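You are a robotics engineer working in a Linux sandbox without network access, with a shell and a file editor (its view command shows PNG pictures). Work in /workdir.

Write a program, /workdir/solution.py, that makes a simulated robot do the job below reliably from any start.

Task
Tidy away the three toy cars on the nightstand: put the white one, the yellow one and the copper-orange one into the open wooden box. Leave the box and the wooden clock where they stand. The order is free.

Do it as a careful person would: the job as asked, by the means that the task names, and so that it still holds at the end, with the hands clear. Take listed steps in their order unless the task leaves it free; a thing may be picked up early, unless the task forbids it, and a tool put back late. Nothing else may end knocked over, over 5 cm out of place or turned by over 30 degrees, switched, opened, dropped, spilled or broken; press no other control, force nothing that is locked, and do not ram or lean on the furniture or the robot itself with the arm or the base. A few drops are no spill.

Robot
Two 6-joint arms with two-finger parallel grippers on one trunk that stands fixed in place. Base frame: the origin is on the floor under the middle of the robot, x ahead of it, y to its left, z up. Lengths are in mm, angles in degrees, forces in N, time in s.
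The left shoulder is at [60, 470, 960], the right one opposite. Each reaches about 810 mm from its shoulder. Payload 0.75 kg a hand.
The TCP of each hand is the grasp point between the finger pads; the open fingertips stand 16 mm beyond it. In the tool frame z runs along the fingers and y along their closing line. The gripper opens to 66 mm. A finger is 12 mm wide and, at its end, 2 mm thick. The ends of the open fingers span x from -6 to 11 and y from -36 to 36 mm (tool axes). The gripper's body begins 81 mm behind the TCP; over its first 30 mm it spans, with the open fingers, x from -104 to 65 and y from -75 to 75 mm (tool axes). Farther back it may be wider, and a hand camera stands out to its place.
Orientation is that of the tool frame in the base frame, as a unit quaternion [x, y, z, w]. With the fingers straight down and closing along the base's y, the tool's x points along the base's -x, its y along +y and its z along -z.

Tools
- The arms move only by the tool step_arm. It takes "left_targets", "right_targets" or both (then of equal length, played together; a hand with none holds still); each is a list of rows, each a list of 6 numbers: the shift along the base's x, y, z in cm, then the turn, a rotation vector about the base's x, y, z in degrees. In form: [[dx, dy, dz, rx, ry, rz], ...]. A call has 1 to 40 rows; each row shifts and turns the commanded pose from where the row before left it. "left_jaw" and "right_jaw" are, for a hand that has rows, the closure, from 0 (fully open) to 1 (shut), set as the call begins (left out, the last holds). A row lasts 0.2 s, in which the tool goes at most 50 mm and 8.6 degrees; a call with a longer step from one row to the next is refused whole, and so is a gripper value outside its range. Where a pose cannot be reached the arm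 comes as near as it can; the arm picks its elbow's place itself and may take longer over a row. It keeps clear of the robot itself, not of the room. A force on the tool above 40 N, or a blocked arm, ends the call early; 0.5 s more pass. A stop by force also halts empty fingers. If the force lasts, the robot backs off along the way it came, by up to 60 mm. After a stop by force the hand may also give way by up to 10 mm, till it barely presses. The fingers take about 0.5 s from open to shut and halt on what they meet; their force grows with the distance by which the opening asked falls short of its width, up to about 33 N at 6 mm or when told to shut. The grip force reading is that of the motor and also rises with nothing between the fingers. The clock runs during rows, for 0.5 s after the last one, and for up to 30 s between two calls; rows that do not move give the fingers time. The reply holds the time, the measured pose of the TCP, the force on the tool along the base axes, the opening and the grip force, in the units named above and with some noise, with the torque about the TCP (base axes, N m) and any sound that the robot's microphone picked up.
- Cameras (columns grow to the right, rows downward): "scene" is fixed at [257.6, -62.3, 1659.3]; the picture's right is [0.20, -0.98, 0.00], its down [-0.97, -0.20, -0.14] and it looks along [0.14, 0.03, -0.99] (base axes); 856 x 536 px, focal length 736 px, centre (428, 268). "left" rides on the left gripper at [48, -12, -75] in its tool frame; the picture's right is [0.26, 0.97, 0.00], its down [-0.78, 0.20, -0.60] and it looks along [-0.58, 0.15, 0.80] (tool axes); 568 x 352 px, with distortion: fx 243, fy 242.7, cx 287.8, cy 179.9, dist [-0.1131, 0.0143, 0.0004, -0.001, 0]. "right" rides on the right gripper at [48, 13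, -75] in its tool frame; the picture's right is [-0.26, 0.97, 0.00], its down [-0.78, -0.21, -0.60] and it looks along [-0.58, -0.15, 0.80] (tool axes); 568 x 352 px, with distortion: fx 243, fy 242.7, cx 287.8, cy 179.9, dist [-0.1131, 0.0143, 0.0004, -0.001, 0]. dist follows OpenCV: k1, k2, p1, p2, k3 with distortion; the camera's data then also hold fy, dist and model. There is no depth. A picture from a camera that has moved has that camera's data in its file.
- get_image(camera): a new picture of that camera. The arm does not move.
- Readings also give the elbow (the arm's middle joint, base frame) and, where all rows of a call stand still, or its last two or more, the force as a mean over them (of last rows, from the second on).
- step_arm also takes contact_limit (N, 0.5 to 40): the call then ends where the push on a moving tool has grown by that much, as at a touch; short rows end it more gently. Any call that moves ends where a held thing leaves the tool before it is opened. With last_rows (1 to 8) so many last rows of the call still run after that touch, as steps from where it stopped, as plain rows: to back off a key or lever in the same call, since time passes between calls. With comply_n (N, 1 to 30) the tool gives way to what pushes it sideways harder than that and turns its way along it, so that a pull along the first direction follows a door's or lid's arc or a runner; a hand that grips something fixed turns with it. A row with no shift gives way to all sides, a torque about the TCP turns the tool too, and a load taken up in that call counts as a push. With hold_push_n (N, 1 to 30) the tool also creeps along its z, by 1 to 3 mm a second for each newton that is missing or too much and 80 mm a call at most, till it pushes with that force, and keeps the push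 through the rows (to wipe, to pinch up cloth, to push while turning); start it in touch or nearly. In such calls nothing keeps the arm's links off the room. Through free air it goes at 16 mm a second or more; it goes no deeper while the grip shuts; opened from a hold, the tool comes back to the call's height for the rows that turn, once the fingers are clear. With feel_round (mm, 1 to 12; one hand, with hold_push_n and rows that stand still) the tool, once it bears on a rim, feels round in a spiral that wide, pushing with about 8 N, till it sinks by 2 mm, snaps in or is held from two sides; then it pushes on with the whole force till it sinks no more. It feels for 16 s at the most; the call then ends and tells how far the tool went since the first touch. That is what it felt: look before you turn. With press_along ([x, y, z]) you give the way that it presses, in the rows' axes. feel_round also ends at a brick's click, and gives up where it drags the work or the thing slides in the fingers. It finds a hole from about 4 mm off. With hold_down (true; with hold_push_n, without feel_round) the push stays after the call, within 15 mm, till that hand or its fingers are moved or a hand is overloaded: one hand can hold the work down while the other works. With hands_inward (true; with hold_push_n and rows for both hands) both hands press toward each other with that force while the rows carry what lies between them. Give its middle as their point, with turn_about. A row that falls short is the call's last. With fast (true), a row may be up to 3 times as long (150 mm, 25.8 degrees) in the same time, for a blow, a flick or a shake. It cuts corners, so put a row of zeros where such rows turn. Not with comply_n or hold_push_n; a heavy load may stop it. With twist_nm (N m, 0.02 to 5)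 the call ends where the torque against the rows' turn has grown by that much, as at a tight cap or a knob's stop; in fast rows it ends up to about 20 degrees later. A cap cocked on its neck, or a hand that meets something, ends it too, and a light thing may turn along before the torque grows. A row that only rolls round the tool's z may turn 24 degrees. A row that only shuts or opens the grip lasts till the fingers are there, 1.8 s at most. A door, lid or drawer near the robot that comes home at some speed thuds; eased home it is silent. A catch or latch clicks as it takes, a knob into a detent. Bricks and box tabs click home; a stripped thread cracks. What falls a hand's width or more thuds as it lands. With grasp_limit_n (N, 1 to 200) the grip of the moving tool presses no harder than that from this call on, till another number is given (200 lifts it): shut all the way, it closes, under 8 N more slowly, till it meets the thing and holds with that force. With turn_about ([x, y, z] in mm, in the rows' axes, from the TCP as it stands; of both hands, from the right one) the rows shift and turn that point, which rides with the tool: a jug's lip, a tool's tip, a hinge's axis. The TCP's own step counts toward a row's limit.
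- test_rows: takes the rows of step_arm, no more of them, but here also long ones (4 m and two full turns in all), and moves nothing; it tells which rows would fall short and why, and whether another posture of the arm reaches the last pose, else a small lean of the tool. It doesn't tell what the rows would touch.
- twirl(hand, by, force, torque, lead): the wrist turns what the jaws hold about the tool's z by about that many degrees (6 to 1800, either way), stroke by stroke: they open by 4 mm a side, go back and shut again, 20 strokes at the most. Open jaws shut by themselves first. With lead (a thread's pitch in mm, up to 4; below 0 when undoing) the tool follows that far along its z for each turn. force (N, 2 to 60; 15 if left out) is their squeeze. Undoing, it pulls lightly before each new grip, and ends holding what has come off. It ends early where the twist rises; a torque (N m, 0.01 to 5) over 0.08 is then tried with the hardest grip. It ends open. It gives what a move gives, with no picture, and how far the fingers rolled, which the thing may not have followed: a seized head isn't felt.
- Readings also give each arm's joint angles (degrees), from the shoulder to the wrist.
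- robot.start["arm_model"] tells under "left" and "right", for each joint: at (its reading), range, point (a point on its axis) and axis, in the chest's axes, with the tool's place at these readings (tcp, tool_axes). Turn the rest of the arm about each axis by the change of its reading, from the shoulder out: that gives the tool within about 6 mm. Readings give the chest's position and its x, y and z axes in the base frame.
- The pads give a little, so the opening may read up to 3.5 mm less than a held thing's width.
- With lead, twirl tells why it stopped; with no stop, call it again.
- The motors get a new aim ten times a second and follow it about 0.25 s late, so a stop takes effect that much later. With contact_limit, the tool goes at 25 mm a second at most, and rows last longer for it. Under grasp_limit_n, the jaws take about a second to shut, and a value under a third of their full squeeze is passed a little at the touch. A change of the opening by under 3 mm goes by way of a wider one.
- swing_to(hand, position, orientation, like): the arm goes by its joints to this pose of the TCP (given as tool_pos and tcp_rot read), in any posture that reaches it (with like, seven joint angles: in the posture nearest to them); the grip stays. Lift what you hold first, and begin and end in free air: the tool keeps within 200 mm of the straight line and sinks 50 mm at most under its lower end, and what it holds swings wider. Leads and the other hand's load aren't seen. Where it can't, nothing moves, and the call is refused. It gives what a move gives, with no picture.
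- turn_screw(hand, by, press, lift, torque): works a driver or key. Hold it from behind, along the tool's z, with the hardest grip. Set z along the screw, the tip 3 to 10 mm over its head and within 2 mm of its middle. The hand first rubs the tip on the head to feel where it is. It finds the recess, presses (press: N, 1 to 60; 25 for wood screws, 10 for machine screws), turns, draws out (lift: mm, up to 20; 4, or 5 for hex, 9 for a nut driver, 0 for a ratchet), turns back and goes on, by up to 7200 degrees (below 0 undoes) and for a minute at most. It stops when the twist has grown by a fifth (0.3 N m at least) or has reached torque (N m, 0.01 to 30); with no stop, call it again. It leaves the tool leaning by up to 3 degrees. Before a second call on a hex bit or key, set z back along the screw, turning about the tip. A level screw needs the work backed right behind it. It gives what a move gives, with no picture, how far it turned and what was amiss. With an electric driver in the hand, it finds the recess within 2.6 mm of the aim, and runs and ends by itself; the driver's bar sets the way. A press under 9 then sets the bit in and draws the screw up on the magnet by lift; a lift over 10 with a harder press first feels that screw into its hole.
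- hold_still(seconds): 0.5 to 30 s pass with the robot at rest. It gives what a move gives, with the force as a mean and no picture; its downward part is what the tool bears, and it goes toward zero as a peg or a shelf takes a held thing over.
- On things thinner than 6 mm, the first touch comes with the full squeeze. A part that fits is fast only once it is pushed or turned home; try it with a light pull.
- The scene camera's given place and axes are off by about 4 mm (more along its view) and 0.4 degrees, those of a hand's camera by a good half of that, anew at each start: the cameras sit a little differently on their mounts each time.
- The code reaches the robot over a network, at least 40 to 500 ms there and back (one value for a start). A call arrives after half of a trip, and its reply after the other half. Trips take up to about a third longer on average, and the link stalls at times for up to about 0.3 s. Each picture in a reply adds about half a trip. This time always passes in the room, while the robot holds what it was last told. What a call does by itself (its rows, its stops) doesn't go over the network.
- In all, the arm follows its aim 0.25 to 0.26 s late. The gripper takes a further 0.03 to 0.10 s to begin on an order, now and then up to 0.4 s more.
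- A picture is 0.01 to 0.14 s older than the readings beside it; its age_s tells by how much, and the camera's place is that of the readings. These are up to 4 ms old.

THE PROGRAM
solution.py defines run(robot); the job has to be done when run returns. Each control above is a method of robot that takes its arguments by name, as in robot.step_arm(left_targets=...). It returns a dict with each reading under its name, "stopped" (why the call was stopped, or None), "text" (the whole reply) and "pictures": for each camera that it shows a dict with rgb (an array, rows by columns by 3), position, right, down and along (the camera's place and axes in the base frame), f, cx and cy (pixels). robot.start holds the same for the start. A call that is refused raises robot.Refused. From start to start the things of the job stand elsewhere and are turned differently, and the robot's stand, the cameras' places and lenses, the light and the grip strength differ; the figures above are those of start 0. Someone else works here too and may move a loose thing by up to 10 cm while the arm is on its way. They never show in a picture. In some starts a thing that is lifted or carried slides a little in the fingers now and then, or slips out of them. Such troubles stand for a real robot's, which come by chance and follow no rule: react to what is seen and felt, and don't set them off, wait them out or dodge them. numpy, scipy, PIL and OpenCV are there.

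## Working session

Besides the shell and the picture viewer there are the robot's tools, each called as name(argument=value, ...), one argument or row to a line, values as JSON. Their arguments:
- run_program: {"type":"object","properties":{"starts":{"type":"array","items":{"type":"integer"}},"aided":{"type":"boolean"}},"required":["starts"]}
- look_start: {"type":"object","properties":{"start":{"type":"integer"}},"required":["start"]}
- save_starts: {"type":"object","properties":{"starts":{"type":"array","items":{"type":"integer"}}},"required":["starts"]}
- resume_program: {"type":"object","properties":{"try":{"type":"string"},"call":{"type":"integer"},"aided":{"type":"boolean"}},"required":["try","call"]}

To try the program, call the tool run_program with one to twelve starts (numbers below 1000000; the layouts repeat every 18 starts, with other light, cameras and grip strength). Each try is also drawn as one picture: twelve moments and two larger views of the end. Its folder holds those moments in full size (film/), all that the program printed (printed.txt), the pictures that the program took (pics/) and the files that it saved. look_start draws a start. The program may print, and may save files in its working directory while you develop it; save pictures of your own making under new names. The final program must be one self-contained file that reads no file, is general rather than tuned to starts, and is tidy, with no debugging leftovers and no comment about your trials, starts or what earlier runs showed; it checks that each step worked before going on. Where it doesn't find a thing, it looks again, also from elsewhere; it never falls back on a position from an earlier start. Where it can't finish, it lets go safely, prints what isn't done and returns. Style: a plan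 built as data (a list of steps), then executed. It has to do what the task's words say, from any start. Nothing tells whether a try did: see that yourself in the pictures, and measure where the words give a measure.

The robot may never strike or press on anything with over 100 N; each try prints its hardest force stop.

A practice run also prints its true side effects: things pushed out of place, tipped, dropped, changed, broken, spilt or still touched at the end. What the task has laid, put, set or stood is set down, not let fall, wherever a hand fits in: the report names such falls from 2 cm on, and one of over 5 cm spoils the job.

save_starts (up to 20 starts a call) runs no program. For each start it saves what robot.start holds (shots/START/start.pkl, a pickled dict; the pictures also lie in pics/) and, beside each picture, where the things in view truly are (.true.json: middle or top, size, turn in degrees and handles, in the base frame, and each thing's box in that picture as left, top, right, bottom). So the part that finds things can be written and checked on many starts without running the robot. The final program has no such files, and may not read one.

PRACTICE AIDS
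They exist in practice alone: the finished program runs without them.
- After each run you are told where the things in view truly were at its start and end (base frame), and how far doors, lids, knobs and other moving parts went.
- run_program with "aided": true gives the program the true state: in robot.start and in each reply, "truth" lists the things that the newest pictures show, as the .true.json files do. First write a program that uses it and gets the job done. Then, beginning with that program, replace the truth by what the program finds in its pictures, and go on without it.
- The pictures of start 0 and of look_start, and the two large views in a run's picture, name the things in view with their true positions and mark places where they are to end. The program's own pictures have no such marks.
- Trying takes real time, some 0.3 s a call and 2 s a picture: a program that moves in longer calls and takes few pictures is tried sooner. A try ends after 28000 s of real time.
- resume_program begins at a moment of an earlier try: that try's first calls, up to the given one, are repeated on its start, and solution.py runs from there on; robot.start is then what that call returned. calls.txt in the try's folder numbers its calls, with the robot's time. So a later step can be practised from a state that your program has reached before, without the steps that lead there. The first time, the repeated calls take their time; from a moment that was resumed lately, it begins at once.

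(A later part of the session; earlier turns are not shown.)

```bash
cd /workdir && cat parts/p4.py
```

```text
# ---------------------------------------------------------------- finding the things

def car_solids():
    """The painted and the dark parts of a car, about its middle, nose along x."""
    side = [(-36, -4.5), (36, -4.5), (36, 0.5), (12, 3), (-36, 3)]
    painted = [solid([(x, y, z) for x, z in side for y in (-10.5, 10.5)]),
               block((-11.5, 11.5), (-14, 14), (-4.5, 0.5)),
               block((-12.5, 4.5), (-9, 9), (9, 10)),
               block((-36, -30), (-13, 13), (5.5, 7))]
    tyre = [(6 * np.cos(a), 6 * np.sin(a) - 4) for a in np.arange(8) * np.pi / 4]
    dark = [solid(list(product((-18.5, 12.5), (-8, 8), [3])) + list(product((-12.5, 4.5), (-8.5, 8.5), [9.2])))]
    dark += [solid([(axle + x, y, z) for x, z in tyre for y in ys]) for axle in (-21, 21) for ys in ((11, 14), (-14, -11))]
    return painted, dark


CAR_PAINTED, CAR_DARK = car_solids()
BOX_INSIDE = BOX - BOX_WALL
BOX_SOLIDS = ([block((side * BOX_INSIDE[0], side * BOX[0]), (-BOX[1], BOX[1]), (0, BOX_HEIGHT)) for side in (-1, 1)]
              + [block((-BOX[0], BOX[0]), (side * BOX_INSIDE[1], side * BOX[1]), (0, BOX_HEIGHT)) for side in (-1, 1)]
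              + [block((-BOX[0], BOX[0]), (-BOX[1], BOX[1]), (0, BOX_FLOOR))])
BOX_STROKES = np.concatenate([block_strokes(BOX, 0, BOX_HEIGHT, 7), block_strokes(BOX_INSIDE, BOX_FLOOR, BOX_HEIGHT, 7)])
CLOCK_CORNERS = combinations(*[(-half, half) for half in CLOCK])


@dataclass
class World:
    """Where the things are. A thing that has not been found is None; such a car is left out."""
    lamp: np.ndarray
    stand: np.ndarray
    box: np.ndarray = None
    clock: np.ndarray = None
    cars: dict = field(default_factory=dict)

    def in_box(self, points):
        if self.box is None:
            return np.zeros(points.shape[:-1], bool)
        return block_distance(local(self.box, points)[..., :2], BOX_INSIDE) < 0

    def ground(self, points):
        """The height of what a car at these points would stand on."""
        return TOP + BOX_FLOOR * self.in_box(points)

    def on_stand(self, step, rim):
        """A grid of points on the nightstand, which reaches beyond its edges by rim."""
        flat = combinations(*[np.arange(-half - rim, half + rim, step) for half in STAND], [0])
        return place(self.stand, flat)


def best_of(poses, scores, count, spacing):
    """The best poses, no two of them within spacing of each other."""
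    scores, chosen = scores.copy(), []
    while len(chosen) < count and scores.max() > -np.inf:
        chosen.append(poses[scores.argmax()])
        scores[apart(poses, chosen[-1]) < spacing] = -np.inf
    return chosen


def nudged(pose, rows):
    """The pose shifted along the base's x, y, z and turned about the upright by each row."""
    return shift(*(pose[:3, 3] + rows[:, :3]).T) @ turn(2, rows[:, 3]) @ shift(*-pose[:3, 3]) @ pose


def settle(view, pose, strokes, spread, blurs):
    """Fit a standing thing's strokes to the edges near this pose; blurs are in mm."""
    for blur in blurs:
        pixels = blur * view.scale(pose[:3, 3])
        row, score = maximise(lambda rows: view.edge_fit(nudged(pose, rows), strokes, pixels), spread, rounds=6)
        pose, spread = nudged(pose, row[None])[0], np.multiply(spread, 0.4)
    return pose, score


def find_room(view):
    """The pendant by its wires and the nightstand below it by its outline."""
    x, y, phase = combinations(np.arange(250, 760, 9), np.arange(-450, 450, 9), np.arange(0, 360 / LAMP_LOOPS, 2.5)).T
    poses = standing(x, y, 0, phase)
    lower = lamp_strokes(110)
    lower = lower[(lower[:, :, 1:].min(1)[:, 1] < 1300) & (length(lower[:, 1] - lower[:, 0]) > 30)]
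    outline = strokes_along(rectangle(STAND, 0), 12)
    found = []
    for lamp in best_of(poses, view.edge_fit(poses, lower, 4.0), 5, 25):
        lamp, lamp_score = settle(view, lamp, lamp_strokes(25), [5, 5, 0.1, 1.5], (3.5, 2.5))
        yaw, dx, dy = combinations(np.arange(-80, 80, 1.5), np.arange(-16, 17, 4), np.arange(-16, 17, 4)).T
        stands = standing(lamp[0, 3] + dx, lamp[1, 3] + dy, TOP, yaw) @ shift(*-LAMP_OVER_STAND)
        stand = stands[view.edge_fit(stands, outline, 2.5).argmax()]
        stand, stand_score = settle(view, stand, outline, [2, 2, 0.1, 0.6], (2.0,))
        found.append((lamp_score + 0.5 * stand_score, lamp_score, stand_score, lamp, stand))
    _, lamp_score, stand_score, lamp, stand = max(found, key=lambda entry: entry[0])
    return World(lamp, stand), lamp_score, stand_score


def cover_lamp(view, lamp):
    for ends in place(lamp, lamp_strokes(80).reshape(-1, 3)).reshape(-1, 2, 3):
        if local(view.pose, ends)[:, 2].min() > 30:
            a, b = (view.pixels(ends) * 16).round().astype(int).tolist()
            cv2.line(view.clear, a, b, 0, max(round(5 * view.scale(ends[0])), 1), shift=4)
    ring = place(turn(2, np.arange(0, 360, 20)), np.array([[37.0, 0, 0]]))[:, 0]
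    for low, high in ((1170, 1245), (1435, 1460)):
        hub = place(lamp, np.vstack([ring + [0, 0, low], ring + [0, 0, high]]))
        if local(view.pose, hub)[:, 2].min() > 30:
            view.cover(hub)
    view.edge_maps.clear()


def cover_fingers(view, tool, gap):
    for side, heights in product((-1, 1), ((FINGER_TIP + 2, -40), (-40, -54, -66))):
        corners = [(edge * (width + 1.5), side * (gap / 2 + y), z) for z in heights
                   for width, thick in [finger_section(z)] for edge in (-1, 1) for y in (-2, thick + 3)]
        view.cover(place(tool, np.array(corners)))


def wood_colour(view, world):
    """The colour of the nightstand's top in this picture, or None if too little of it shows."""
    points = world.on_stand(8, -15)
    if world.box is not None:
        eye = local(world.box, view.eye)
        points = points[cast(BOX_SOLIDS, eye, unit(local(world.box, points) - eye))[1] < 0]
    pixels = view.pixels(points)
    pixels = pixels[view.read(view.clear, pixels) > 0.99]
    return np.median(view.read(view.colour, pixels), 0) if len(pixels) > 150 else None


def likeness(view, colour, tolerance):
    """For each pixel, from 0 to 1, how near its hue is to this colour's."""
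    offset = (blurred(view.colour, 1.0)[..., 1:] - view.wood[1:] - colour) / tolerance
    return np.exp(-0.5 * (offset ** 2).sum(-1)).astype(np.float32)


def filling(view, image, poses, inside, outside):
    """For each pose, how much more the image holds at the inside points than at the outside ones."""
    image = np.dstack([image * view.clear, view.clear])

    def share(points):
        sums = view.read(image, view.pixels(place(poses, points))).sum(1)
        return sums[:, 0] / (sums[:, 1] + 0.15 * len(points))

    return share(inside) - share(outside)


def find_box(view, world):
    """The box anywhere on the nightstand, by its rim and its brown inside; with a score."""
    x, y, _ = world.on_stand(9, -45).T
    poses = standing(x[:, None], y[:, None], TOP, np.arange(0, 180, 6)).reshape(-1, 4, 4)
    brown = likeness(view, (0.10, 0.12), (0.05, 0.06))
    inside = combinations(np.linspace(-55, 55, 4), np.linspace(-97, 97, 6), [BOX_HEIGHT])
    outside = strokes_along(rectangle(BOX + 25, BOX_HEIGHT / 2), 40)[:, 0]
    fill = filling(view, brown, poses, inside, outside)
    poses, fill = poses[fill > 0.4 * fill.max()], fill[fill > 0.4 * fill.max()]
    if not len(poses):
        return None, 0.0
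    rim = strokes_along(rectangle(BOX - BOX_WALL / 2, BOX_HEIGHT), 16)
    found = []
    for pose in best_of(poses, view.edge_fit(poses, rim, 6 * view.scale(world.stand[:3, 3])) + 0.2 * fill, 4, 14):
        pose, score = settle(view, pose, in_sight(view, pose, BOX_STROKES, BOX_SOLIDS), [5, 5, 0.1, 3], (3.0, 1.5))
        found.append((pose, score + 0.2 * filling(view, brown, pose[None], inside, outside)[0]))
    return max(found, key=lambda entry: entry[1])


def find_clock(view, world):
    """The clock anywhere on the nightstand, by its orange case and its edges; with a score."""
    x, y, _ = world.on_stand(7, -15).T
    poses = standing(x[:, None], y[:, None], TOP + CLOCK[2], yaw_of(world.stand) + np.arange(-30, 31, 15))
    poses = poses.reshape(-1, 4, 4)
    orange = likeness(view, (0.22, 0.25), (0.06, 0.09))
    inside = combinations(np.linspace(-24, 24, 4), np.linspace(-58, 58, 7), [CLOCK[2]])
    outside = strokes_along(rectangle(CLOCK[:2] + 14, CLOCK[2]), 20)[:, 0]
    fill = filling(view, orange, poses, inside, outside)
    case = [solid(CLOCK_CORNERS)]
    strokes = block_strokes(CLOCK[:2], -CLOCK[2], CLOCK[2], 8)
    found = []
    for pose in best_of(poses, fill, 5, 18):
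        pose, score = settle(view, pose, in_sight(view, pose, strokes, case), [9, 9, 0.1, 5], (5.0, 2.0))
        found.append((pose, score + 0.4 * filling(view, orange, pose[None], inside, outside)[0]))
    return max(found, key=lambda entry: entry[1])


class CarImage:
    """What a car of one colour looks like from a view's camera, as points that ride with the car."""

    def __init__(self, view, pose, name, box, step):
        eye = local(pose, view.eye)
        across = unit(np.cross(eye, [1.0, 0.1, 0.0]))
        grid = combinations(*[np.arange(-48, 48, step)] * 2)
        rays = unit(grid @ np.array([across, np.cross(unit(eye), across)]) - eye)
        reach, around, _ = cast([block(*[(-half - rim, half + rim) for half, rim in zip(CAR, (7, 6, 3))])], eye, rays)
        rays = rays[around == 0]
        reach, part, normal = cast(CAR_PAINTED + CAR_DARK, eye, rays)
        self.painted = (part >= 0) & (part < len(CAR_PAINTED))
        nearest = np.clip(-(eye[1:] @ rays[:, 1:].T) / (rays[:, 1:] ** 2).sum(1), length(eye) - 30, length(eye) + 30)
        self.points = eye + rays * np.where(part >= 0, reach, nearest)[:, None]
        colours = np.where(self.painted[:, None], PAINTS[name], np.where(part[:, None] >= 0, DARK, 0.0))
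        colours[:, 0] -= 0.25 * self.painted * (1 - normal @ pose[2, :3])
        self.colours = (colours * CHANNEL_WEIGHT).astype(np.float32)
        self.open = np.ones(len(rays), np.float32)
        if box is not None:
            eye = local(box, view.eye)
            lines = local(box, place(pose, self.points)) - eye
            self.open[cast(BOX_SOLIDS[:4], eye, unit(lines))[0] < length(lines) - 8] = 0
        self.view = view

    def match(self, poses, image):
        """The correlation with the picture for each pose; it counts for less where little of the car shows."""
        seen = self.view.read(image, self.view.pixels(place(poses, self.points)))
        weight = seen[..., 3] * self.open
        total = weight.sum(1, keepdims=True) + 1e-6
        weighted = seen[..., :3] * weight[..., None]
        seen_mean, own_mean = weighted.sum(1) / total, weight @ self.colours / total
        common = np.einsum("nkc,kc->n", weighted, self.colours) / total[:, 0] - (seen_mean * own_mean).sum(1)
        seen_spread = np.einsum("nkc,nkc->n", weighted, seen[..., :3]) / total[:, 0] - (seen_mean ** 2).sum(1)
        own_spread = weight @ (self.colours ** 2).sum(1) / total[:, 0] - (own_mean ** 2).sum(1)
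        shown = weight @ self.painted / max(self.painted.sum(), 1)
        return common / np.sqrt((seen_spread + 0.02) * (own_spread + 1e-3)) * np.minimum(shown / 0.6, 1) ** 0.5

    def paint(self, pose):
        """The name of the paint that the picture shows on a car at this pose."""
        pixels = self.view.pixels(place(pose, self.points[self.painted & (self.open > 0)]))
        colours = self.view.read(self.view.colour, pixels)[self.view.read(self.view.clear, pixels) > 0.9]
        if len(colours) < 10:
            return None
        colour = np.median(colours, 0) - self.view.wood
        return min(PAINTS, key=lambda name: length((colour - PAINTS[name]) * (0.3, 4.0, 1.3)))


def car_picture(view, point, blur):
    """The picture as CarImage.match takes it, blurred by so many mm at this point."""
    sigma = max(blur * view.scale(point), 0.4)
    clear = view.clear[..., None]
    colour = blurred((view.colour - view.wood) * CHANNEL_WEIGHT * clear, sigma)
    return np.dstack([colour / (blurred(view.clear, sigma)[..., None] + 1e-3), clear]).astype(np.float32)


def settle_car(view, pose, name, box, spread, blurs):
    """Fit a car near this pose; returns its pose and score, the score being zero for another paint."""
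    for blur in blurs:
        look = CarImage(view, pose, name, box, max(1.3, blur))
        image = car_picture(view, pose[:3, 3], 0.7 * blur)
        row, score = maximise(lambda rows: look.match(nudged(pose, rows), image), spread, rounds=6, count=96)
        pose, spread = nudged(pose, row[None])[0], np.multiply(spread, 0.5)
    return pose, score * (look.paint(pose) == name)


def lying(points, yaw, roll, world):
    """The poses of a car that rests at these points, on its wheels, a side or its roof."""
    height = CAR[1] if roll % 180 else CAR[2]
    return standing(points[..., 0], points[..., 1], world.ground(points) + height, yaw) @ turn(0, roll)


def find_car(view, world, name, points, rolls=(0,)):
    """Search among these points for the car of this colour; returns its pose and a score."""
    points = lying(points, 0, 0, world)[:, :3, 3]
    paint = PAINTS[name] * CHANNEL_WEIGHT
    image = car_picture(view, points.mean(0), 1.8)
    tint = np.dstack([np.clip(image[..., :3] @ paint / (paint @ paint), 0, 1.2) * view.clear, view.clear])

    def mean_about(radii):
        ring = place(turn(2, np.arange(0, 360, 30)), np.array([(radius, 0.0, 0.0) for radius in radii]))
        sums = view.read(tint, view.pixels(points[:, None] + ring.reshape(-1, 3))).sum(1)
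        return sums[:, 0] / (sums[:, 1] + 2)

    found = []
    offsets = combinations(np.arange(-15, 16, 5), np.arange(-15, 16, 5), [0])
    for spot in best_of(shift(*points.T), mean_about((4, 11, 20, 28)) - mean_about((42, 48)), 7, 35):
        for yaw, roll in product(np.arange(0, 360, 22.5), rolls):
            poses = lying(spot[:3, 3] + offsets, yaw, roll, world)
            scores = CarImage(view, poses[len(poses) // 2], name, world.box, 3.2).match(poses, image)
            found.append((scores.max(), poses[scores.argmax()]))
    found.sort(key=lambda entry: -entry[0])
    fits = [settle_car(view, pose, name, world.box, [3, 3, 0.1, 7], (2.5, 1.0)) for _, pose in found[:4]]
    return max(fits, key=lambda entry: entry[1])
```

```bash
cd /workdir && cat parts/p5.py
```

```text
# ---------------------------------------------------------------- keeping clear

LAMP_OUTLINE = np.array([(0, 1005), (97, 1005), (158, 1148), (37, 1450)], float)        # radius, z
WALL = (shift(STAND[0] + 510), np.array([500.0, 3000.0, 3000.0]))                       # in the nightstand's axes
BEDPOST = (shift(130, -STAND[1] - 185), np.array([70.0, 80.0, 3000.0]))
CAR_BALLS = combinations((-23, -8, 8, 23), [0], [0], [CAR[1]])
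MM_PER_DEGREE = np.array([8.0, 8.0, 6.0, 2.5, 3.5, 1.2])
TOO_RISKY = 0.8


def lamp_distance(points):
    radius, height = length(points[..., :2]), points[..., 2]
    squared, inside = np.inf, True
    for (r, z), (dr, dz) in zip(LAMP_OUTLINE.tolist(), np.diff(LAMP_OUTLINE, axis=0).tolist()):
        along = np.clip(((radius - r) * dr + (height - z) * dz) / (dr * dr + dz * dz), 0, 1)
        squared = np.minimum(squared, (radius - r - along * dr) ** 2 + (height - z - along * dz) ** 2)
        inside = inside & ((radius - r) * dz < (height - z) * dr)
    return np.where(inside, -1, 1) * np.sqrt(squared)


def box_distance(points):
    """Signed distance from the walls of the box."""
    beside = block_distance(points, BOX - BOX_WALL / 2)
    return block_distance(np.stack([beside, points[..., 2]], -1), (BOX_WALL / 2, BOX_HEIGHT))


def spline_matrix(samples):
    """Turns ten knots into so many samples of a smooth curve from the first knot to the last."""
    return BSpline(np.clip(np.arange(-3, 11), 0, 7), np.eye(10), 3)(np.linspace(0, 7, samples))


class Space:
    """The room as one arm has to mind it. A risk is near 0 in free air and about 1 at a touch.

    Each obstacle is a pose, a signed distance in its axes, and the mm over which its risk fades.
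    """

    def __init__(self, world, arm, other_arm_balls, without=None):
        self.world, self.arm = world, arm
        back_strip = world.stand @ shift(STAND[0] - 70), (70, STAND[1], 2 * CLOCK[2])
        blocks = [(*DESK, 8), (*(back_strip if world.clock is None else (world.clock, CLOCK)), 9)]
        blocks += [(world.stand @ pose, half, 10) for pose, half in (WALL, BEDPOST)]
        blocks += [(pose, CAR, 3) for name, pose in world.cars.items() if name != without]
        self.obstacles = [(world.lamp, lamp_distance, 11)] + [(world.box, box_distance, 5)] * (world.box is not None)
        self.obstacles += [(pose, partial(block_distance, half=half), fade) for pose, half, fade in blocks]
        self.obstacles += [(shift(*middle), lambda points, radius=radius: length(points) - radius, 10)
                           for middle, radius in zip(*other_arm_balls)]

    def ball_risk(self, middles, radii, airborne, caution=1.0):
        """The risk of sets of balls; the airborne ones among them have to clear the ground as well."""
        def square(distance, fade):
            return np.exp(np.clip(2 * (radii - distance) / (fade * caution), -30, 60)).sum(-1)

        squares = square(np.where(airborne, middles[..., 2] - self.world.ground(middles), np.inf), 6)
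        centres = middles.mean(-2)
        extent = (length(middles - centres[..., None, :]) + radii).max(-1)
        for pose, distance, fade in self.obstacles:
            near = distance(local(pose, centres)) < extent + 6 * fade * caution
            squares[near] += square(distance(local(pose, middles[near])), fade)
        return np.sqrt(squares)

    def risk(self, joints, gap, load=None, landing=False, caution=1.0):
        """The risk of postures; load is the pose of a held car in the tool's axes."""
        forearm, tool = self.arm.links(joints)
        hand = hand_balls(gap)
        parts = [(tool, hand[:FINGER_BALLS], not landing), (tool, hand[FINGER_BALLS:], True),
                 (forearm, FOREARM_BALLS, True)]
        risk = np.exp(np.minimum(-1.8 - joint_room(joints), 30))
        if load is not None:
            parts.append((tool @ load, CAR_BALLS, not landing))
            risk += 0.2 * expit(block_distance(local(self.world.stand, tool[..., :3, 3]), STAND) / 15)
        return risk + np.sqrt(sum(self.ball_risk(place(pose, balls[:, :3]), balls[:, 3], airborne, caution) ** 2
                                  for pose, balls, airborne in parts))

    def rate(self, stages, gap, loads=None):
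        """The greatest risk along each of many short moves near the ground, given as poses for each stage."""
        joints = self.arm.joints(np.array(stages)).reshape(len(stages), -1, 6)
        risks = np.where(joint_room(joints).min(0) > 0, 0.0, np.inf)
        for stage in joints:
            left = np.flatnonzero(risks < 4 * TOO_RISKY)
            for some in np.array_split(left, 1 + len(left) // 1000):
                load = None if loads is None else loads[some]
                risks[some] = np.maximum(risks[some], self.risk(stage[some], gap, load, landing=True))
        return risks.reshape(stages[0].shape[:-2])

    def raised(self, tools, height, lean):
        """The tool higher up, and leaning so that the wrist comes down toward the shoulder."""
        x, y, z = np.moveaxis(tools[..., :3, 3], -1, 0)
        bearing = np.degrees(np.arctan2(y - self.arm.shoulder[1], x - self.arm.shoulder[0]))
        return standing(x, y, z + height, bearing) @ turn(1, -lean) @ turn(2, -bearing) @ shift(-x, -y, -z) @ tools

    def seeds(self, start, goal):
        """Rough ways between two postures as ten knots each: straight, or by raised and drawn-in postures."""
        def via(joints, height, lean):
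            found = self.arm.joints(self.raised(self.arm.tool(joints), height, lean))
            return np.clip(joints + wrap(found - joints), JOINT_LOW, JOINT_HIGH)

        ways = [(0, 0), (50, 10), (90, 10), (90, 30), (-90, 20)]
        seeds = [np.linspace(start, goal, 10)]
        for first, second, drawn_in in product(ways, ways, (0, 1)):
            ends = via(start, *first), via(goal, *second)
            middle = np.mean(ends, 0) + drawn_in * np.array([0, -20, 25, 0, 0, 0])
            corners = np.column_stack([start, ends[0], middle, ends[1], goal])
            seeds.append(np.column_stack([np.interp(range(10), (0, 2, 4.5, 7, 9), joint) for joint in corners]))
        return np.array(seeds)

    def route(self, start, goal, gap, load=None, landing=False):
        """The clearest smooth path of postures, and whether it is clear enough."""
        def toll(joints):
            return np.log1p(self.risk(joints, gap, load, landing, caution=1.4))

        def cost(free, span):
            knots = np.vstack([start * MM_PER_DEGREE, free.reshape(-1, 6), goal * MM_PER_DEGREE])
            tolls = toll((spline @ knots + probes) / MM_PER_DEGREE)
            steps, stiffness = np.diff(knots, axis=0), 0.03 * (len(knots) - 1) / span
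            slope = span * spline.T @ ((tolls[1:] - tolls[0]).T / 0.05) / len(spline)
            slope = slope[1:-1] - 2 * stiffness * np.diff(steps, axis=0)
            return span * tolls[0].mean() + stiffness * (steps ** 2).sum(), slope.ravel()

        spline, probes, seeds = spline_matrix(40), 0.05 * np.eye(7, 6, -1)[:, None], self.seeds(start, goal)
        spans = length(np.diff(seeds, axis=1) * MM_PER_DEGREE).sum(1) + 20
        least = 1.1 * self.risk(np.array([start, goal]), gap, load, landing).max()
        found = []
        for index in np.argsort(spans * (toll(spline @ seeds).mean(1) + 0.03))[[0, 2, 6, 14]]:
            fit = minimize(cost, (seeds[index, 1:-1] * MM_PER_DEGREE).ravel(), (spans[index],), "L-BFGS-B", jac=True,
                           options={"maxfun": 70})
            path = spline_matrix(160) @ np.vstack([start, fit.x.reshape(-1, 6) / MM_PER_DEGREE, goal])
            found.append((self.risk(path, gap, load, landing).max(), path))
            if found[-1][0] < max(0.25, least):
                break
        peak, path = min(found, key=lambda entry: entry[0])
        return path, peak < max(TOO_RISKY, least)


# ---------------------------------------------------------------- choosing where to take and leave a car

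GRIP_POINT = 8.0                             # where on the fingers a car is held, as z of the tool
PICK_GAP, REST_GAP, RELEASE_GAP = 50.0, 33.0, 39.0
STANDOFF = 60.0                              # the hand looks at a car from this far back
HOVER = 85.0                                 # and at the box from this far above the set-down
TILTS = np.arange(-50.0, 51.0, 10.0)
RELAY_COST = 0.15


def gripping(points, yaw, tilt, roll, gap):
    """Poses of the tool whose fingers straddle these points of the ground, the lowest tip touching it."""
    lean = turn(2, yaw) @ turn(0, roll) @ turn(1, -tilt) @ FINGERS_DOWN @ shift(0, 0, -GRIP_POINT)
    lowest = place(lean, combinations((-6, 6), (-gap / 2, gap / 2), [FINGER_TIP]))[..., 2].min(-1)
    return shift(points[..., 0], points[..., 1], points[..., 2] - lowest) @ lean


def load_at(tilt):
    """The pose, in the tool's axes, of a car that was gripped at this tilt."""
    return inverse(gripping(np.zeros(3), 0.0, tilt, 0.0, 0.0)) @ shift(0, 0, CAR[2])


def footing(cars):
    """The points of the ground under cars at these poses."""
    return cars[..., :3, 3] - (np.abs(cars[..., 2, :3]) @ CAR)[..., None] * UP


def pitch_cost(degrees):
    """The cost of setting a car down with one end so much lower than the other."""
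    return 0.03 * (degrees / 10) ** 2 + 0.01 * (degrees / 10) ** 4


def approach_cost(space, tools, tilt):
    stages = [tools @ shift(0, 0, -back) for back in (0, STANDOFF / 2, STANDOFF)]
    return space.rate(stages, PICK_GAP) + 0.06 * (tilt / 50) ** 2


def grips(space, car):
    """Poses of the tool that take this car, and their costs; the first axis runs over TILTS."""
    flip, skew, roll = combinations((0, 180), np.arange(-30, 31, 7.5), np.arange(-12, 13, 6)).T
    tools = gripping(footing(car), yaw_of(car) + flip + skew, TILTS[:, None], roll, PICK_GAP)
    return tools, approach_cost(space, tools, TILTS[:, None]) + 0.25 * (skew / 30) ** 2 + 0.3 * (roll / 12) ** 2


@dataclass
class Rests:
    """Ways to set a car down: where it will stand, the tool there and above it, its tilt, and the cost."""
    spots: np.ndarray
    tools: np.ndarray
    hovers: np.ndarray
    tilts: np.ndarray
    costs: np.ndarray

    def __getitem__(self, which):
        return Rests(*(values[which] for values in vars(self).values()))

    def costs_after(self, tilt):
        """The costs for a car that was gripped at this tilt, or at each of several."""
        return self.costs + pitch_cost(self.tilts - np.asarray(tilt)[..., None])


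def rests_in_box(space):
    """Ways to set a car down in the box: a random search that keeps the best one of each kind."""
    def rated(rows):
        x, y, yaw, tilt, roll, lean = rows.T
        spots = space.world.box @ standing(x, y, BOX_FLOOR + CAR[2], yaw)
        tools = gripping(footing(spots), yaw_of(spots), tilt, roll, REST_GAP)
        stages = [space.raised(tools, HOVER * part, lean * part ** 1.5) for part in (0.05, 1, 0.35, 0.7)]
        costs = space.rate(stages, REST_GAP, load_at(tilt)) + 1.5 * pitch_cost(roll) + 0.02 * (lean / 30) ** 2
        return Rests(spots, tools, stages[1], tilt, costs)

    low, high = np.array([-42, -85, -180, -50, -22, -10]), np.array([42, 85, 180, 50, 22, 45])
    random = np.random.default_rng(0)
    rows = random.uniform(0.8 * low, 0.8 * high, (12000, 6)) * (1, 1, 1.25, 1.25, 1, 1)
    for spread in (1.0, 0.7, 0.5, 0.3, 0.0):
        rests = rated(rows)
        order = np.argsort(rests.costs)[:np.isfinite(rests.costs).sum()]
        kept = order[np.sort(np.unique(rows[order, :4] // (20, 14, 20, 25), axis=0, return_index=True)[1])[:700]]
        varied = np.repeat(rows[kept], 5, 0) + spread * random.normal(0, (7, 9, 12, 8, 7, 10), (5 * len(kept), 6))
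        varied[:, 2] = wrap(varied[:, 2])
        rows = np.vstack([rows[kept], np.clip(varied, low, high)])
    return rests[kept]


def crowding(spots, later, to_come):
    """For each spot in the box: what it adds to the cost of the cars to come, which have the later rests."""
    later = later[np.argsort(later.costs)[:400]]
    if not to_come or not len(spots) or not len(later.spots):
        return 0.0
    outline = np.vstack([combinations((-36, -18, 0, 18, 36), (-14, 14), [0]), combinations((-9, 9), (-24, 24), [0])])
    points = place(later.spots, outline)

    def costs_beside(cars):
        gaps = np.array([block_distance(local(car, points), CAR[:2]).min(-1) for car in cars])
        return later.costs + np.where(gaps > 0, 1.5 * np.exp(-np.abs(gaps) / 3), 9.0)

    costs = costs_beside(spots)
    if to_come > 1:
        second = np.argsort(costs, axis=1)[:, :48:3]
        third = np.maximum(costs[:, None], costs_beside(later.spots)[second]).min(-1)
        costs = np.take_along_axis(costs, second, 1) + third
    return costs.min(1) - costs.min()


def box_rests(spaces, to_come):
    """For each hand, ways to set a car down in the box, with the cost of the room that it takes."""
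    options = {hand: rests_in_box(space) for hand, space in spaces.items()}
    joined = Rests(*map(np.concatenate, zip(*(vars(rests).values() for rests in options.values()))))
    joined.costs = joined.costs + crowding(joined.spots, joined, to_come)
    owners = np.repeat(list(options), [len(rests.costs) for rests in options.values()])
    return {hand: joined[owners == hand] for hand in options}


def relay_rests(spaces, in_box):
    """For each hand, ways to set a car down on the nightstand, at the cost of boxing it from there."""
    some_space = next(iter(spaces.values()))
    world = some_space.world
    points = world.on_stand(25, -45)
    spots = lying(points[~world.in_box(points)][:, None], np.arange(0, 180, 20), 0, world).reshape(-1, 4, 4)
    spots = spots[some_space.ball_risk(place(spots, CAR_BALLS[:, :3]), CAR_BALLS[:, 3], False, 2.0) < 0.15]
    spots = np.tile(np.array([spots, spots @ turn(2, 180)]), (len(TILTS), 1, 1, 1, 1))
    tilts = np.broadcast_to(TILTS[:, None, None], spots.shape[:3])
    tools = gripping(footing(spots), yaw_of(spots), tilts, 0.0, PICK_GAP)
    costs = {hand: approach_cost(space, tools, tilts) for hand, space in spaces.items()}
    choices = [in_box]
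    for _ in range(2):
        onward = np.min([(costs[hand] + rests.costs_after(TILTS).min(1, initial=np.inf)[:, None, None]).min((0, 1))
                         for choice in choices for hand, rests in choice.items()], 0)
        totals = {hand: costs[hand] + onward + RELAY_COST for hand in spaces}
        choices.append({hand: Rests(spots, tools, tools @ shift(0, 0, -STANDOFF), tilts, total)[np.isfinite(total)]
                        for hand, total in totals.items()})
    return choices[-1]


@dataclass
class Move:
    """One car taken by one hand and set down in the box or, to be taken again, on the nightstand."""
    cost: float
    car: str
    hand: str
    tilt: float
    grip: np.ndarray
    rest: Rests


def best_move(grip_options, rest_options):
    """The cheapest move, from grips for each car and hand and from rests for each hand; or None."""
    moves = []
    for (car, hand), (tools, costs) in grip_options.items():
        rests = rest_options[hand]
        totals = costs.min(1)[:, None] + rests.costs_after(TILTS)
        if np.isfinite(totals).any():
            take, leave = np.unravel_index(totals.argmin(), totals.shape)
            moves.append(Move(totals.min(), car, hand, TILTS[take], tools[take, costs[take].argmin()], rests[leave]))
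    return min(moves, key=lambda move: move.cost, default=None)
```

```bash
cd /workdir && cat parts/p6.py
```

```text
# ---------------------------------------------------------------- moving a hand

FRICTION = np.array([0.2, 0.72, 0.36, 0.1, 0.16, 0.05])     # degrees by which each joint trails its command
TOUCH_STEP = 3.0


class Hitch(Exception):
    """A step did not work."""


class Hand:
    """Moves one arm along postures and makes up for the friction of its joints."""

    def __init__(self, robot, name):
        self.robot, self.name, self.arm = robot, name, Arm(name, robot.start)
        self.read(robot.start)
        self.aim = self.joints
        self.drag = np.zeros(6)              # from -1 to 1: the way in which each joint last moved
        self.car = self.load = None          # the name of a held car, and its pose in the tool's axes
        self.own_view = View(robot.start["pictures"][name])      # the camera as it sits in the tool's axes
        self.own_view.pose = inverse(self.tool) @ self.own_view.pose
        cover_fingers(self.own_view, np.eye(4), OPEN)

    def read(self, reply):
        self.tool = shift(*reply[f"{self.name}_tool_pos"])
        self.tool[:3, :3] = Rotation.from_quat(reply[f"{self.name}_tcp_rot"]).as_matrix()
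        self.joints = self.arm.joints(self.tool)
        self.gap = reply[f"{self.name}_finger_gap"]

    def play(self, postures, gap=None, give=0.1):
        """One call with a row for each posture; a joint's friction turns round within give degrees."""
        commands = [self.aim + FRICTION * self.drag]
        for joints in postures:
            self.drag, self.aim = np.clip(self.drag + (joints - self.aim) / give, -1, 1), joints
            commands.append(joints + FRICTION * self.drag)
        poses = self.arm.tool(np.array(commands))
        turns = Rotation.from_matrix(poses[1:, :3, :3] @ np.swapaxes(poses[:-1, :3, :3], 1, 2))
        rows = np.hstack([np.diff(poses[:, :3, 3], axis=0) / 10, turns.as_rotvec(degrees=True)])
        jaw = {} if gap is None else {f"{self.name}_jaw": 1 - gap / OPEN}
        reply = self.robot.step_arm(**{f"{self.name}_targets": rows.tolist()}, **jaw)
        self.read(reply)
        if self.car and self.gap < 9:
            car, self.car, self.load, self.aim = self.car, None, None, self.joints
            raise Hitch(f"the {car} car slipped out of the fingers")
        if reply["stopped"]:
            self.aim, self.drag = self.joints, np.zeros(6)
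            raise Hitch(f"the {self.name} arm was stopped: {reply['stopped']}")

    def set_gap(self, gap):
        self.play([self.aim] * 4, gap)

    def follow(self, path, pace=8.0):
        """Go along a path at so many mm a row, and correct the course after each call."""
        tools = self.arm.tool(path)
        turns = Rotation.from_matrix(tools[1:, :3, :3] @ np.swapaxes(tools[:-1, :3, :3], 1, 2)).magnitude()
        ways = np.maximum(length(np.diff(path, axis=0) * MM_PER_DEGREE), apart(tools[1:], tools[:-1]))
        clock = np.cumsum([0, *np.maximum(ways / pace, np.degrees(turns) / 5.5)])
        ticks = np.linspace(0, clock[-1], int(clock[-1]) + 2)[1:]
        postures = np.column_stack([np.interp(ticks, clock, joint) for joint in path.T])
        for some in np.array_split(postures, 1 + len(postures) // 16):
            if np.abs(some[0] - self.aim).max() > 1.5:
                some = [(self.aim + some[0]) / 2, *some]
            self.play([*some, some[-1]])
            self.aim = self.joints

    def settle(self, tool, tolerance=1.5):
        """Go straight to a pose nearby, and correct until the readings agree with it."""
        goal = self.arm.joints(tool)
        if joint_room(goal) < -2:
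            raise Hitch(f"the {self.name} arm does not reach there")
        for _ in range(4):
            if length((goal - self.aim) * MM_PER_DEGREE) < 3 * tolerance and apart(self.tool, tool) < tolerance:
                return
            self.follow(np.linspace(self.aim, goal, 8))

    def touch(self, direction, farthest):
        """Creep on until the hand stops following, and ease the push; tells whether it touched."""
        start, gone = self.arm.tool(self.aim), [0.0]
        for way in np.arange(TOUCH_STEP, farthest + 2 * TOUCH_STEP, TOUCH_STEP):
            self.play([self.arm.joints(shift(*(way * direction)) @ start)])
            gone.append((self.tool - start)[:3, 3] @ direction)
            if len(gone) > 2 and gone[-1] - gone[-3] < 0.9 * TOUCH_STEP:
                self.play([self.arm.joints(shift(*((gone[-1] - 1) * direction)) @ start)], give=np.inf)
                return True
        self.aim = self.joints
        return False


# ---------------------------------------------------------------- the job

SURE_BOX, SURE_CLOCK, SURE_CAR = 0.17, 0.2, 0.5              # the least scores of a thing that is found
MOVED = 35.0                                 # a thing that is this far from where it was seen has been moved
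NEAR = 24.0                                  # the last look at a car is from this far back
ROLLS = (0, 90, 180, 270)


class Job:
    """What the robot knows, and the steps that plans are made of. A step that fails raises Hitch."""

    def __init__(self, robot):
        self.robot = robot
        self.hands = {name: Hand(robot, name) for name in ("left", "right")}
        self.world = None
        self.wood = {}                       # for each camera, the colour that the nightstand has in it
        self.mirages = []                    # names and poses of cars that were not there at a closer look

    # -- helpers

    def space(self, hand, without=None):
        other, = (other for other in self.hands.values() if other is not hand)
        return Space(self.world, hand.arm, other.arm.bulk(other.joints), without or hand.car)

    def loose_cars(self):
        cars = self.world.cars
        return [name for name in PAINTS if name not in cars or not self.world.in_box(cars[name][:3, 3])]

    def travel(self, hand, tool, without=None, landing=False, insist=False):
        """Plan a route to a pose of the tool and follow it, the slower the tighter it is."""
        space = self.space(hand, without)
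        path, clear = space.route(hand.aim, hand.arm.joints(tool), hand.gap, hand.load, landing)
        if not clear and not insist:
            raise Hitch(f"the {hand.name} arm has no clear way")
        risk = space.risk(path[1:], hand.gap, hand.load, landing)
        hand.follow(path, 9 + 24 / (1 + risk / 0.02))

    def view(self, camera, picture=None):
        """A new picture, with the arms, the pendant and a held car masked."""
        view = View(picture or self.robot.get_image(camera=camera)["pictures"][camera])
        for hand in self.hands.values():
            tool = view.pose @ inverse(hand.own_view.pose) if hand.name == camera else hand.tool
            if hand.name == camera:
                cover_fingers(view, tool, hand.gap)
            else:
                view.cover_balls(*hand.arm.balls(hand.joints, hand.gap))
            if hand.car:
                view.cover(place(tool @ hand.load, combinations(*[(-half - 3, half + 3) for half in CAR])))
        if self.world is not None and camera == "scene":
            cover_lamp(view, self.world.lamp)
        if self.world is not None:
            wood = wood_colour(view, self.world)
            view.wood = self.wood[camera] = self.wood.get(camera, self.wood.get("scene")) if wood is None else wood
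        return view

    def move_box(self, pose):
        """Note a new pose of the box; the cars in it go along."""
        for name in set(PAINTS) - set(self.loose_cars()):
            self.world.cars[name] = pose @ inverse(self.world.box) @ self.world.cars[name]
        self.world.box = pose

    def spot(self, view, things):
        """Search a picture for these things and note those that it shows; returns the others."""
        world, missing = self.world, set(things)
        if "box" in things:
            pose, score = find_box(view, world)
            if score > SURE_BOX:
                turned = world.box is not None and abs(wrap(yaw_of(pose) - yaw_of(world.box))) > 90
                self.move_box(pose @ turn(2, 180 * turned))
                missing.remove("box")
        if "clock" in things:
            pose, score = find_clock(view, world)
            if score > SURE_CLOCK:
                world.clock = pose
                missing.remove("clock")
        if world.clock is not None and local(view.pose, place(world.clock, CLOCK_CORNERS))[:, 2].min() > 30:
            view.cover(place(world.clock, CLOCK_CORNERS))
        for name in sorted(set(things) & set(PAINTS)):
            points = world.on_stand(5, 0)
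            for mirage in (pose for other, pose in self.mirages if other == name and not view.dist.any()):
                points = points[length(points - mirage[:3, 3]) > 45]
            pose, score = find_car(view, world, name, points)
            if score < SURE_CAR + 0.1:
                pose, score = max((pose, score + 0.03), find_car(view, world, name, points, ROLLS[1:]), key=lambda fit: fit[1])
            if score > SURE_CAR:
                world.cars[name] = pose
                missing.remove(name)
        return missing

    # -- steps

    def find_room(self):
        self.world = None
        self.world, lamp_score, stand_score = find_room(self.view("scene"))

    def park(self, hand):
        """Draw an arm in beside its shoulder, where it hides little of the nightstand."""
        outward = np.sign(hand.arm.shoulder[1])
        postures = combinations(outward * np.arange(-20, 41, 10), (-15, -30), [125], [0], [75], (-90, 0, 90))
        middles, radii = hand.arm.balls(postures, OPEN)
        eye = np.array(self.robot.start["pictures"]["scene"]["position"])
        shadows = eye + (middles - eye) * ((eye[2] - TOP) / (eye[2] - middles[..., 2:]))
        hiding = expit((2 * radii - block_distance(local(self.world.stand, shadows), STAND)) / 15).mean(1)
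        costs = 5 * self.space(hand).risk(postures, OPEN) + hiding + 2e-5 * length((postures - hand.aim) * MM_PER_DEGREE)
        if length((postures[costs.argmin()] - hand.aim) * MM_PER_DEGREE) > 40:
            self.travel(hand, hand.arm.tool(postures[costs.argmin()]), insist=True)

    def look(self):
        """Find everything from the scene camera, and what that does not show with the hands' cameras."""
        world, view = self.world, self.view("scene")
        missing = self.spot(view, {"box", "clock", *PAINTS})
        missing -= set(PAINTS) - set(self.loose_cars())
        missing -= {"clock"} if world.clock is not None else set()
        points = world.on_stand(20, -10)
        points[:, 2] = world.ground(points) + CAR[2]
        shown = blurred(view.clear, 12 * view.scale(points[0]))
        wanted = 1.1 - view.read(shown, view.pixels(points)) * unhidden(world, view.eye, points)
        for name in missing & set(world.cars):
            wanted += 3 * (length(points - world.cars.pop(name)[:3, 3]) < 60)
        for _ in range(7):
            if not missing:
                break
            options = [(*viewpoint(self.space(hand), hand.own_view, points, wanted), hand) for hand in self.hands.values()]
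            tool, shown, hand = max(options, key=lambda option: option[1] @ wanted)
            wanted *= 1 - 0.95 * shown
            hand.set_gap(OPEN)
            self.travel(hand, tool)
            missing = self.spot(self.view(hand.name), missing)
            self.park(hand)

    def reach(self, hand, move):
        hand.set_gap(PICK_GAP)
        self.travel(hand, move.grip @ shift(0, 0, -STANDOFF))

    def sight(self, hand, name):
        """Place a car, and its surroundings with it, by the hand's camera."""
        world, view = self.world, self.view(hand.name)
        before = world.cars[name]
        around = footing(before) + combinations(np.arange(-30, 31, 5), np.arange(-30, 31, 5), [0])
        roll = wrap(90 * round(np.degrees(np.arctan2(before[2, 1], before[2, 2])) / 90))
        pose, score = find_car(view, world, name, around, [roll])
        if score > SURE_CAR - 0.1:
            pose, score = settle_car(view, pose, name, world.box, [2.5, 2.5, 5, 2], (1.5, 0.7))
        if score < SURE_CAR or apart(pose, before) > MOVED:
            self.mirages.append((name, world.cars.pop(name)))
            self.spot(view, {name})
            raise Hitch(f"the {name} car is not where it was seen")
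        offset = shift(*(pose - before)[:3, 3])
        world.cars = {other: offset @ car for other, car in world.cars.items()} | {name: pose}
        world.box = offset @ world.box
        world.clock = None if world.clock is None else offset @ world.clock

    def close_in(self, hand, move):
        """Look at the car, choose the grip anew for where it is seen, and come near until both agree."""
        self.sight(hand, move.car)
        tools, costs = grips(self.space(hand, move.car), self.world.cars[move.car])
        costs += pitch_cost(TILTS - move.rest.tilts)[:, None]
        costs += 0.003 * length((hand.arm.joints(tools) - hand.arm.joints(move.grip)) * MM_PER_DEGREE)
        best = np.unravel_index(costs.argmin(), costs.shape)
        if not np.isfinite(costs[best]):
            raise Hitch(f"the {hand.name} hand cannot grip the {move.car} car")
        move.tilt, on_car = TILTS[best[0]], inverse(self.world.cars[move.car]) @ tools[best]
        self.travel(hand, tools[best] @ shift(0, 0, -NEAR), landing=True)
        hand.settle(tools[best] @ shift(0, 0, -NEAR), 2.5)
        for _ in range(3):
            before = self.world.cars[move.car]
            self.sight(hand, move.car)
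            after = self.world.cars[move.car]
            reversed_ = abs(wrap(yaw_of(after) - yaw_of(before))) > 90
            on_car = inverse(after) @ standing(*after[:3, 3], 180 * reversed_) @ shift(*-after[:3, 3]) @ after @ on_car
            move.grip = after @ on_car
            aside = local(move.grip, hand.tool[:3, 3])
            if abs(aside[0]) < 6 and abs(aside[1]) < 4:
                return
            hand.settle(move.grip @ shift(0, 0, -NEAR))
        raise Hitch(f"the {hand.name} hand does not come to rest over the {move.car} car")

    def grip(self, hand, move):
        """Feel down for the nightstand with the car between the fingers, and shut them."""
        hand.settle(move.grip @ shift(0, 0, -11), 2.5)
        hand.touch(move.grip[:3, 2], 22)
        if hand.tool[2, 3] - move.grip[2, 3] > 10:
            raise Hitch(f"the {hand.name} hand met something above the {move.car} car")
        hand.set_gap(0.0)
        if not 10 < hand.gap < 42:
            raise Hitch(f"the {hand.name} hand did not get hold of the {move.car} car")
        hand.car, hand.load = move.car, load_at(move.tilt)

    def lift(self, hand):
        hand.follow(np.linspace(hand.aim, hand.arm.joints(shift(0, 0, 22) @ hand.tool), 8), 6.0)

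    def carry(self, hand, move):
        self.travel(hand, move.rest.hovers)

    def aim_at_box(self, hand, move):
        """Look into the box, and choose the place anew for where it is seen."""
        for _ in range(3):
            self.sight_box(hand)
            spaces = {name: self.space(other, hand.car) for name, other in self.hands.items()}
            rests = box_rests(spaces, len(self.loose_cars()) - 1)[hand.name]
            detour = length((hand.arm.joints(rests.hovers) - hand.aim) * MM_PER_DEGREE)
            costs = rests.costs_after(move.tilt) + 0.002 * detour
            if not len(costs):
                break
            move.rest = rests[costs.argmin()]
            self.travel(hand, move.rest.hovers)
            if detour[costs.argmin()] < 150:
                return
        raise Hitch(f"the {hand.name} hand finds no place in the box")

    def sight_box(self, hand):
        world, view = self.world, self.view(hand.name)
        pose, score = settle(view, world.box, in_sight(view, world.box, BOX_STROKES, BOX_SOLIDS), [8, 8, 4, 3], (4.0, 2.0, 1.0))
        self.move_box(pose)

    def set_down(self, hand, move):
        """Lower the car until it touches."""
        above = shift(0, 0, 16) @ move.rest.tools
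        self.travel(hand, above, landing=True)
        hand.settle(above, 3.0)
        hand.touch(-UP, 26)
        if hand.tool[2, 3] - move.rest.tools[2, 3] > 15:
            raise Hitch(f"the {hand.car} car met something before it stood")

    def let_go(self, hand, move):
        name, hand.car, hand.load = hand.car, None, None
        self.world.cars[name] = move.rest.spots
        hand.set_gap(RELEASE_GAP)
        self.lift(hand)
        self.travel(hand, move.rest.hovers, name, landing=True, insist=True)

    def confirm(self, hand, move):
        """See that the car stands where it was set down."""
        self.sight(hand, move.car)


def unhidden(world, eye, points):
    """Which of these points neither the box nor the clock hides from this eye."""
    shown = np.ones(len(points), bool)
    for pose, solids in ((world.box, BOX_SOLIDS[:4]), (world.clock, [solid(CLOCK_CORNERS)])):
        if pose is not None:
            rays = local(pose, points) - local(pose, eye)
            shown &= cast(solids, local(pose, eye), unit(rays))[0] > length(rays)
    return shown


def viewpoint(space, own_view, points, wanted):
    """The clear pose of the tool from which its camera shows most of what is wanted, and which points it shows."""
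    low, high = (-STAND[0] - 40, -STAND[1], 110, -180, -45, -20), (STAND[0], STAND[1], 260, 180, 45, 20)
    x, y, z, yaw, tilt, roll = np.random.default_rng(0).uniform(low, high, (4000, 6)).T
    tools = space.world.stand @ standing(x, y, z, yaw) @ turn(0, roll) @ turn(1, -tilt) @ FINGERS_DOWN
    tools = tools[space.rate([tools], OPEN) < 0.04][:400]
    inner = cv2.erode(own_view.clear, np.ones((25, 25)), borderValue=0)
    best = None, np.zeros(len(points))
    for tool in tools:
        eye, seen = (tool @ own_view.pose)[:3, 3], local(tool, points)
        shown = own_view.read(inner, own_view.pixels(seen)) * (local(own_view.pose, seen)[:, 2] > 50)
        shown *= (length(points - eye) < 400) & (unit(eye - points)[:, 2] > 0.6)
        if shown @ wanted > best[1] @ wanted:
            best = max(best, (tool, shown * unhidden(space.world, eye, points)), key=lambda option: option[1] @ wanted)
    return best


def choose_move(job):
    """The best next move, straight into the box or by way of a handier place; None if there is none."""
    loose = job.loose_cars()
    spaces = {name: job.space(hand) for name, hand in job.hands.items()}
    options = {(car, name): grips(job.space(hand, car), job.world.cars[car])
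               for car in loose if car in job.world.cars for name, hand in job.hands.items()}
    in_box = box_rests(spaces, len(loose) - 1)
    moves = best_move(options, in_box), best_move(options, relay_rests(spaces, in_box))
    return min(filter(None, moves), key=lambda move: move.cost, default=None)


def plan_for(job, move):
    """The steps of one move, each an action with its arguments."""
    hand = job.hands[move.hand]
    into_box = job.world.in_box(move.rest.spots[:3, 3])
    return [(Job.reach, hand, move),
            (Job.close_in, hand, move),
            (Job.grip, hand, move),
            (Job.lift, hand),
            (Job.carry, hand, move),
            *[(Job.aim_at_box, hand, move)] * bool(into_box),
            (Job.set_down, hand, move),
            (Job.let_go, hand, move),
            (Job.confirm, hand, move),
            (Job.park, hand),
            (Job.look,)]


def execute(job, plan):
    for action, *arguments in plan:
        action(job, *arguments)


def run(robot):
    job = Job(robot)
    hands = list(job.hands.values())
    plan = [(Job.find_room,), *[(Job.park, hand) for hand in hands], (Job.find_room,), (Job.look,)]
    for _ in range(12):
        try:
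            execute(job, plan)
        except Hitch as hitch:
            print(f"Trouble: {hitch}.")
            if any(hand.car for hand in hands):
                return
            plan = [(Job.park, hand) for hand in hands] + [(Job.look,)]
            continue
        move = choose_move(job) if job.loose_cars() else None
        if move is None:
            break
        plan = plan_for(job, move)
    print("Not in the box:", job.loose_cars())
```

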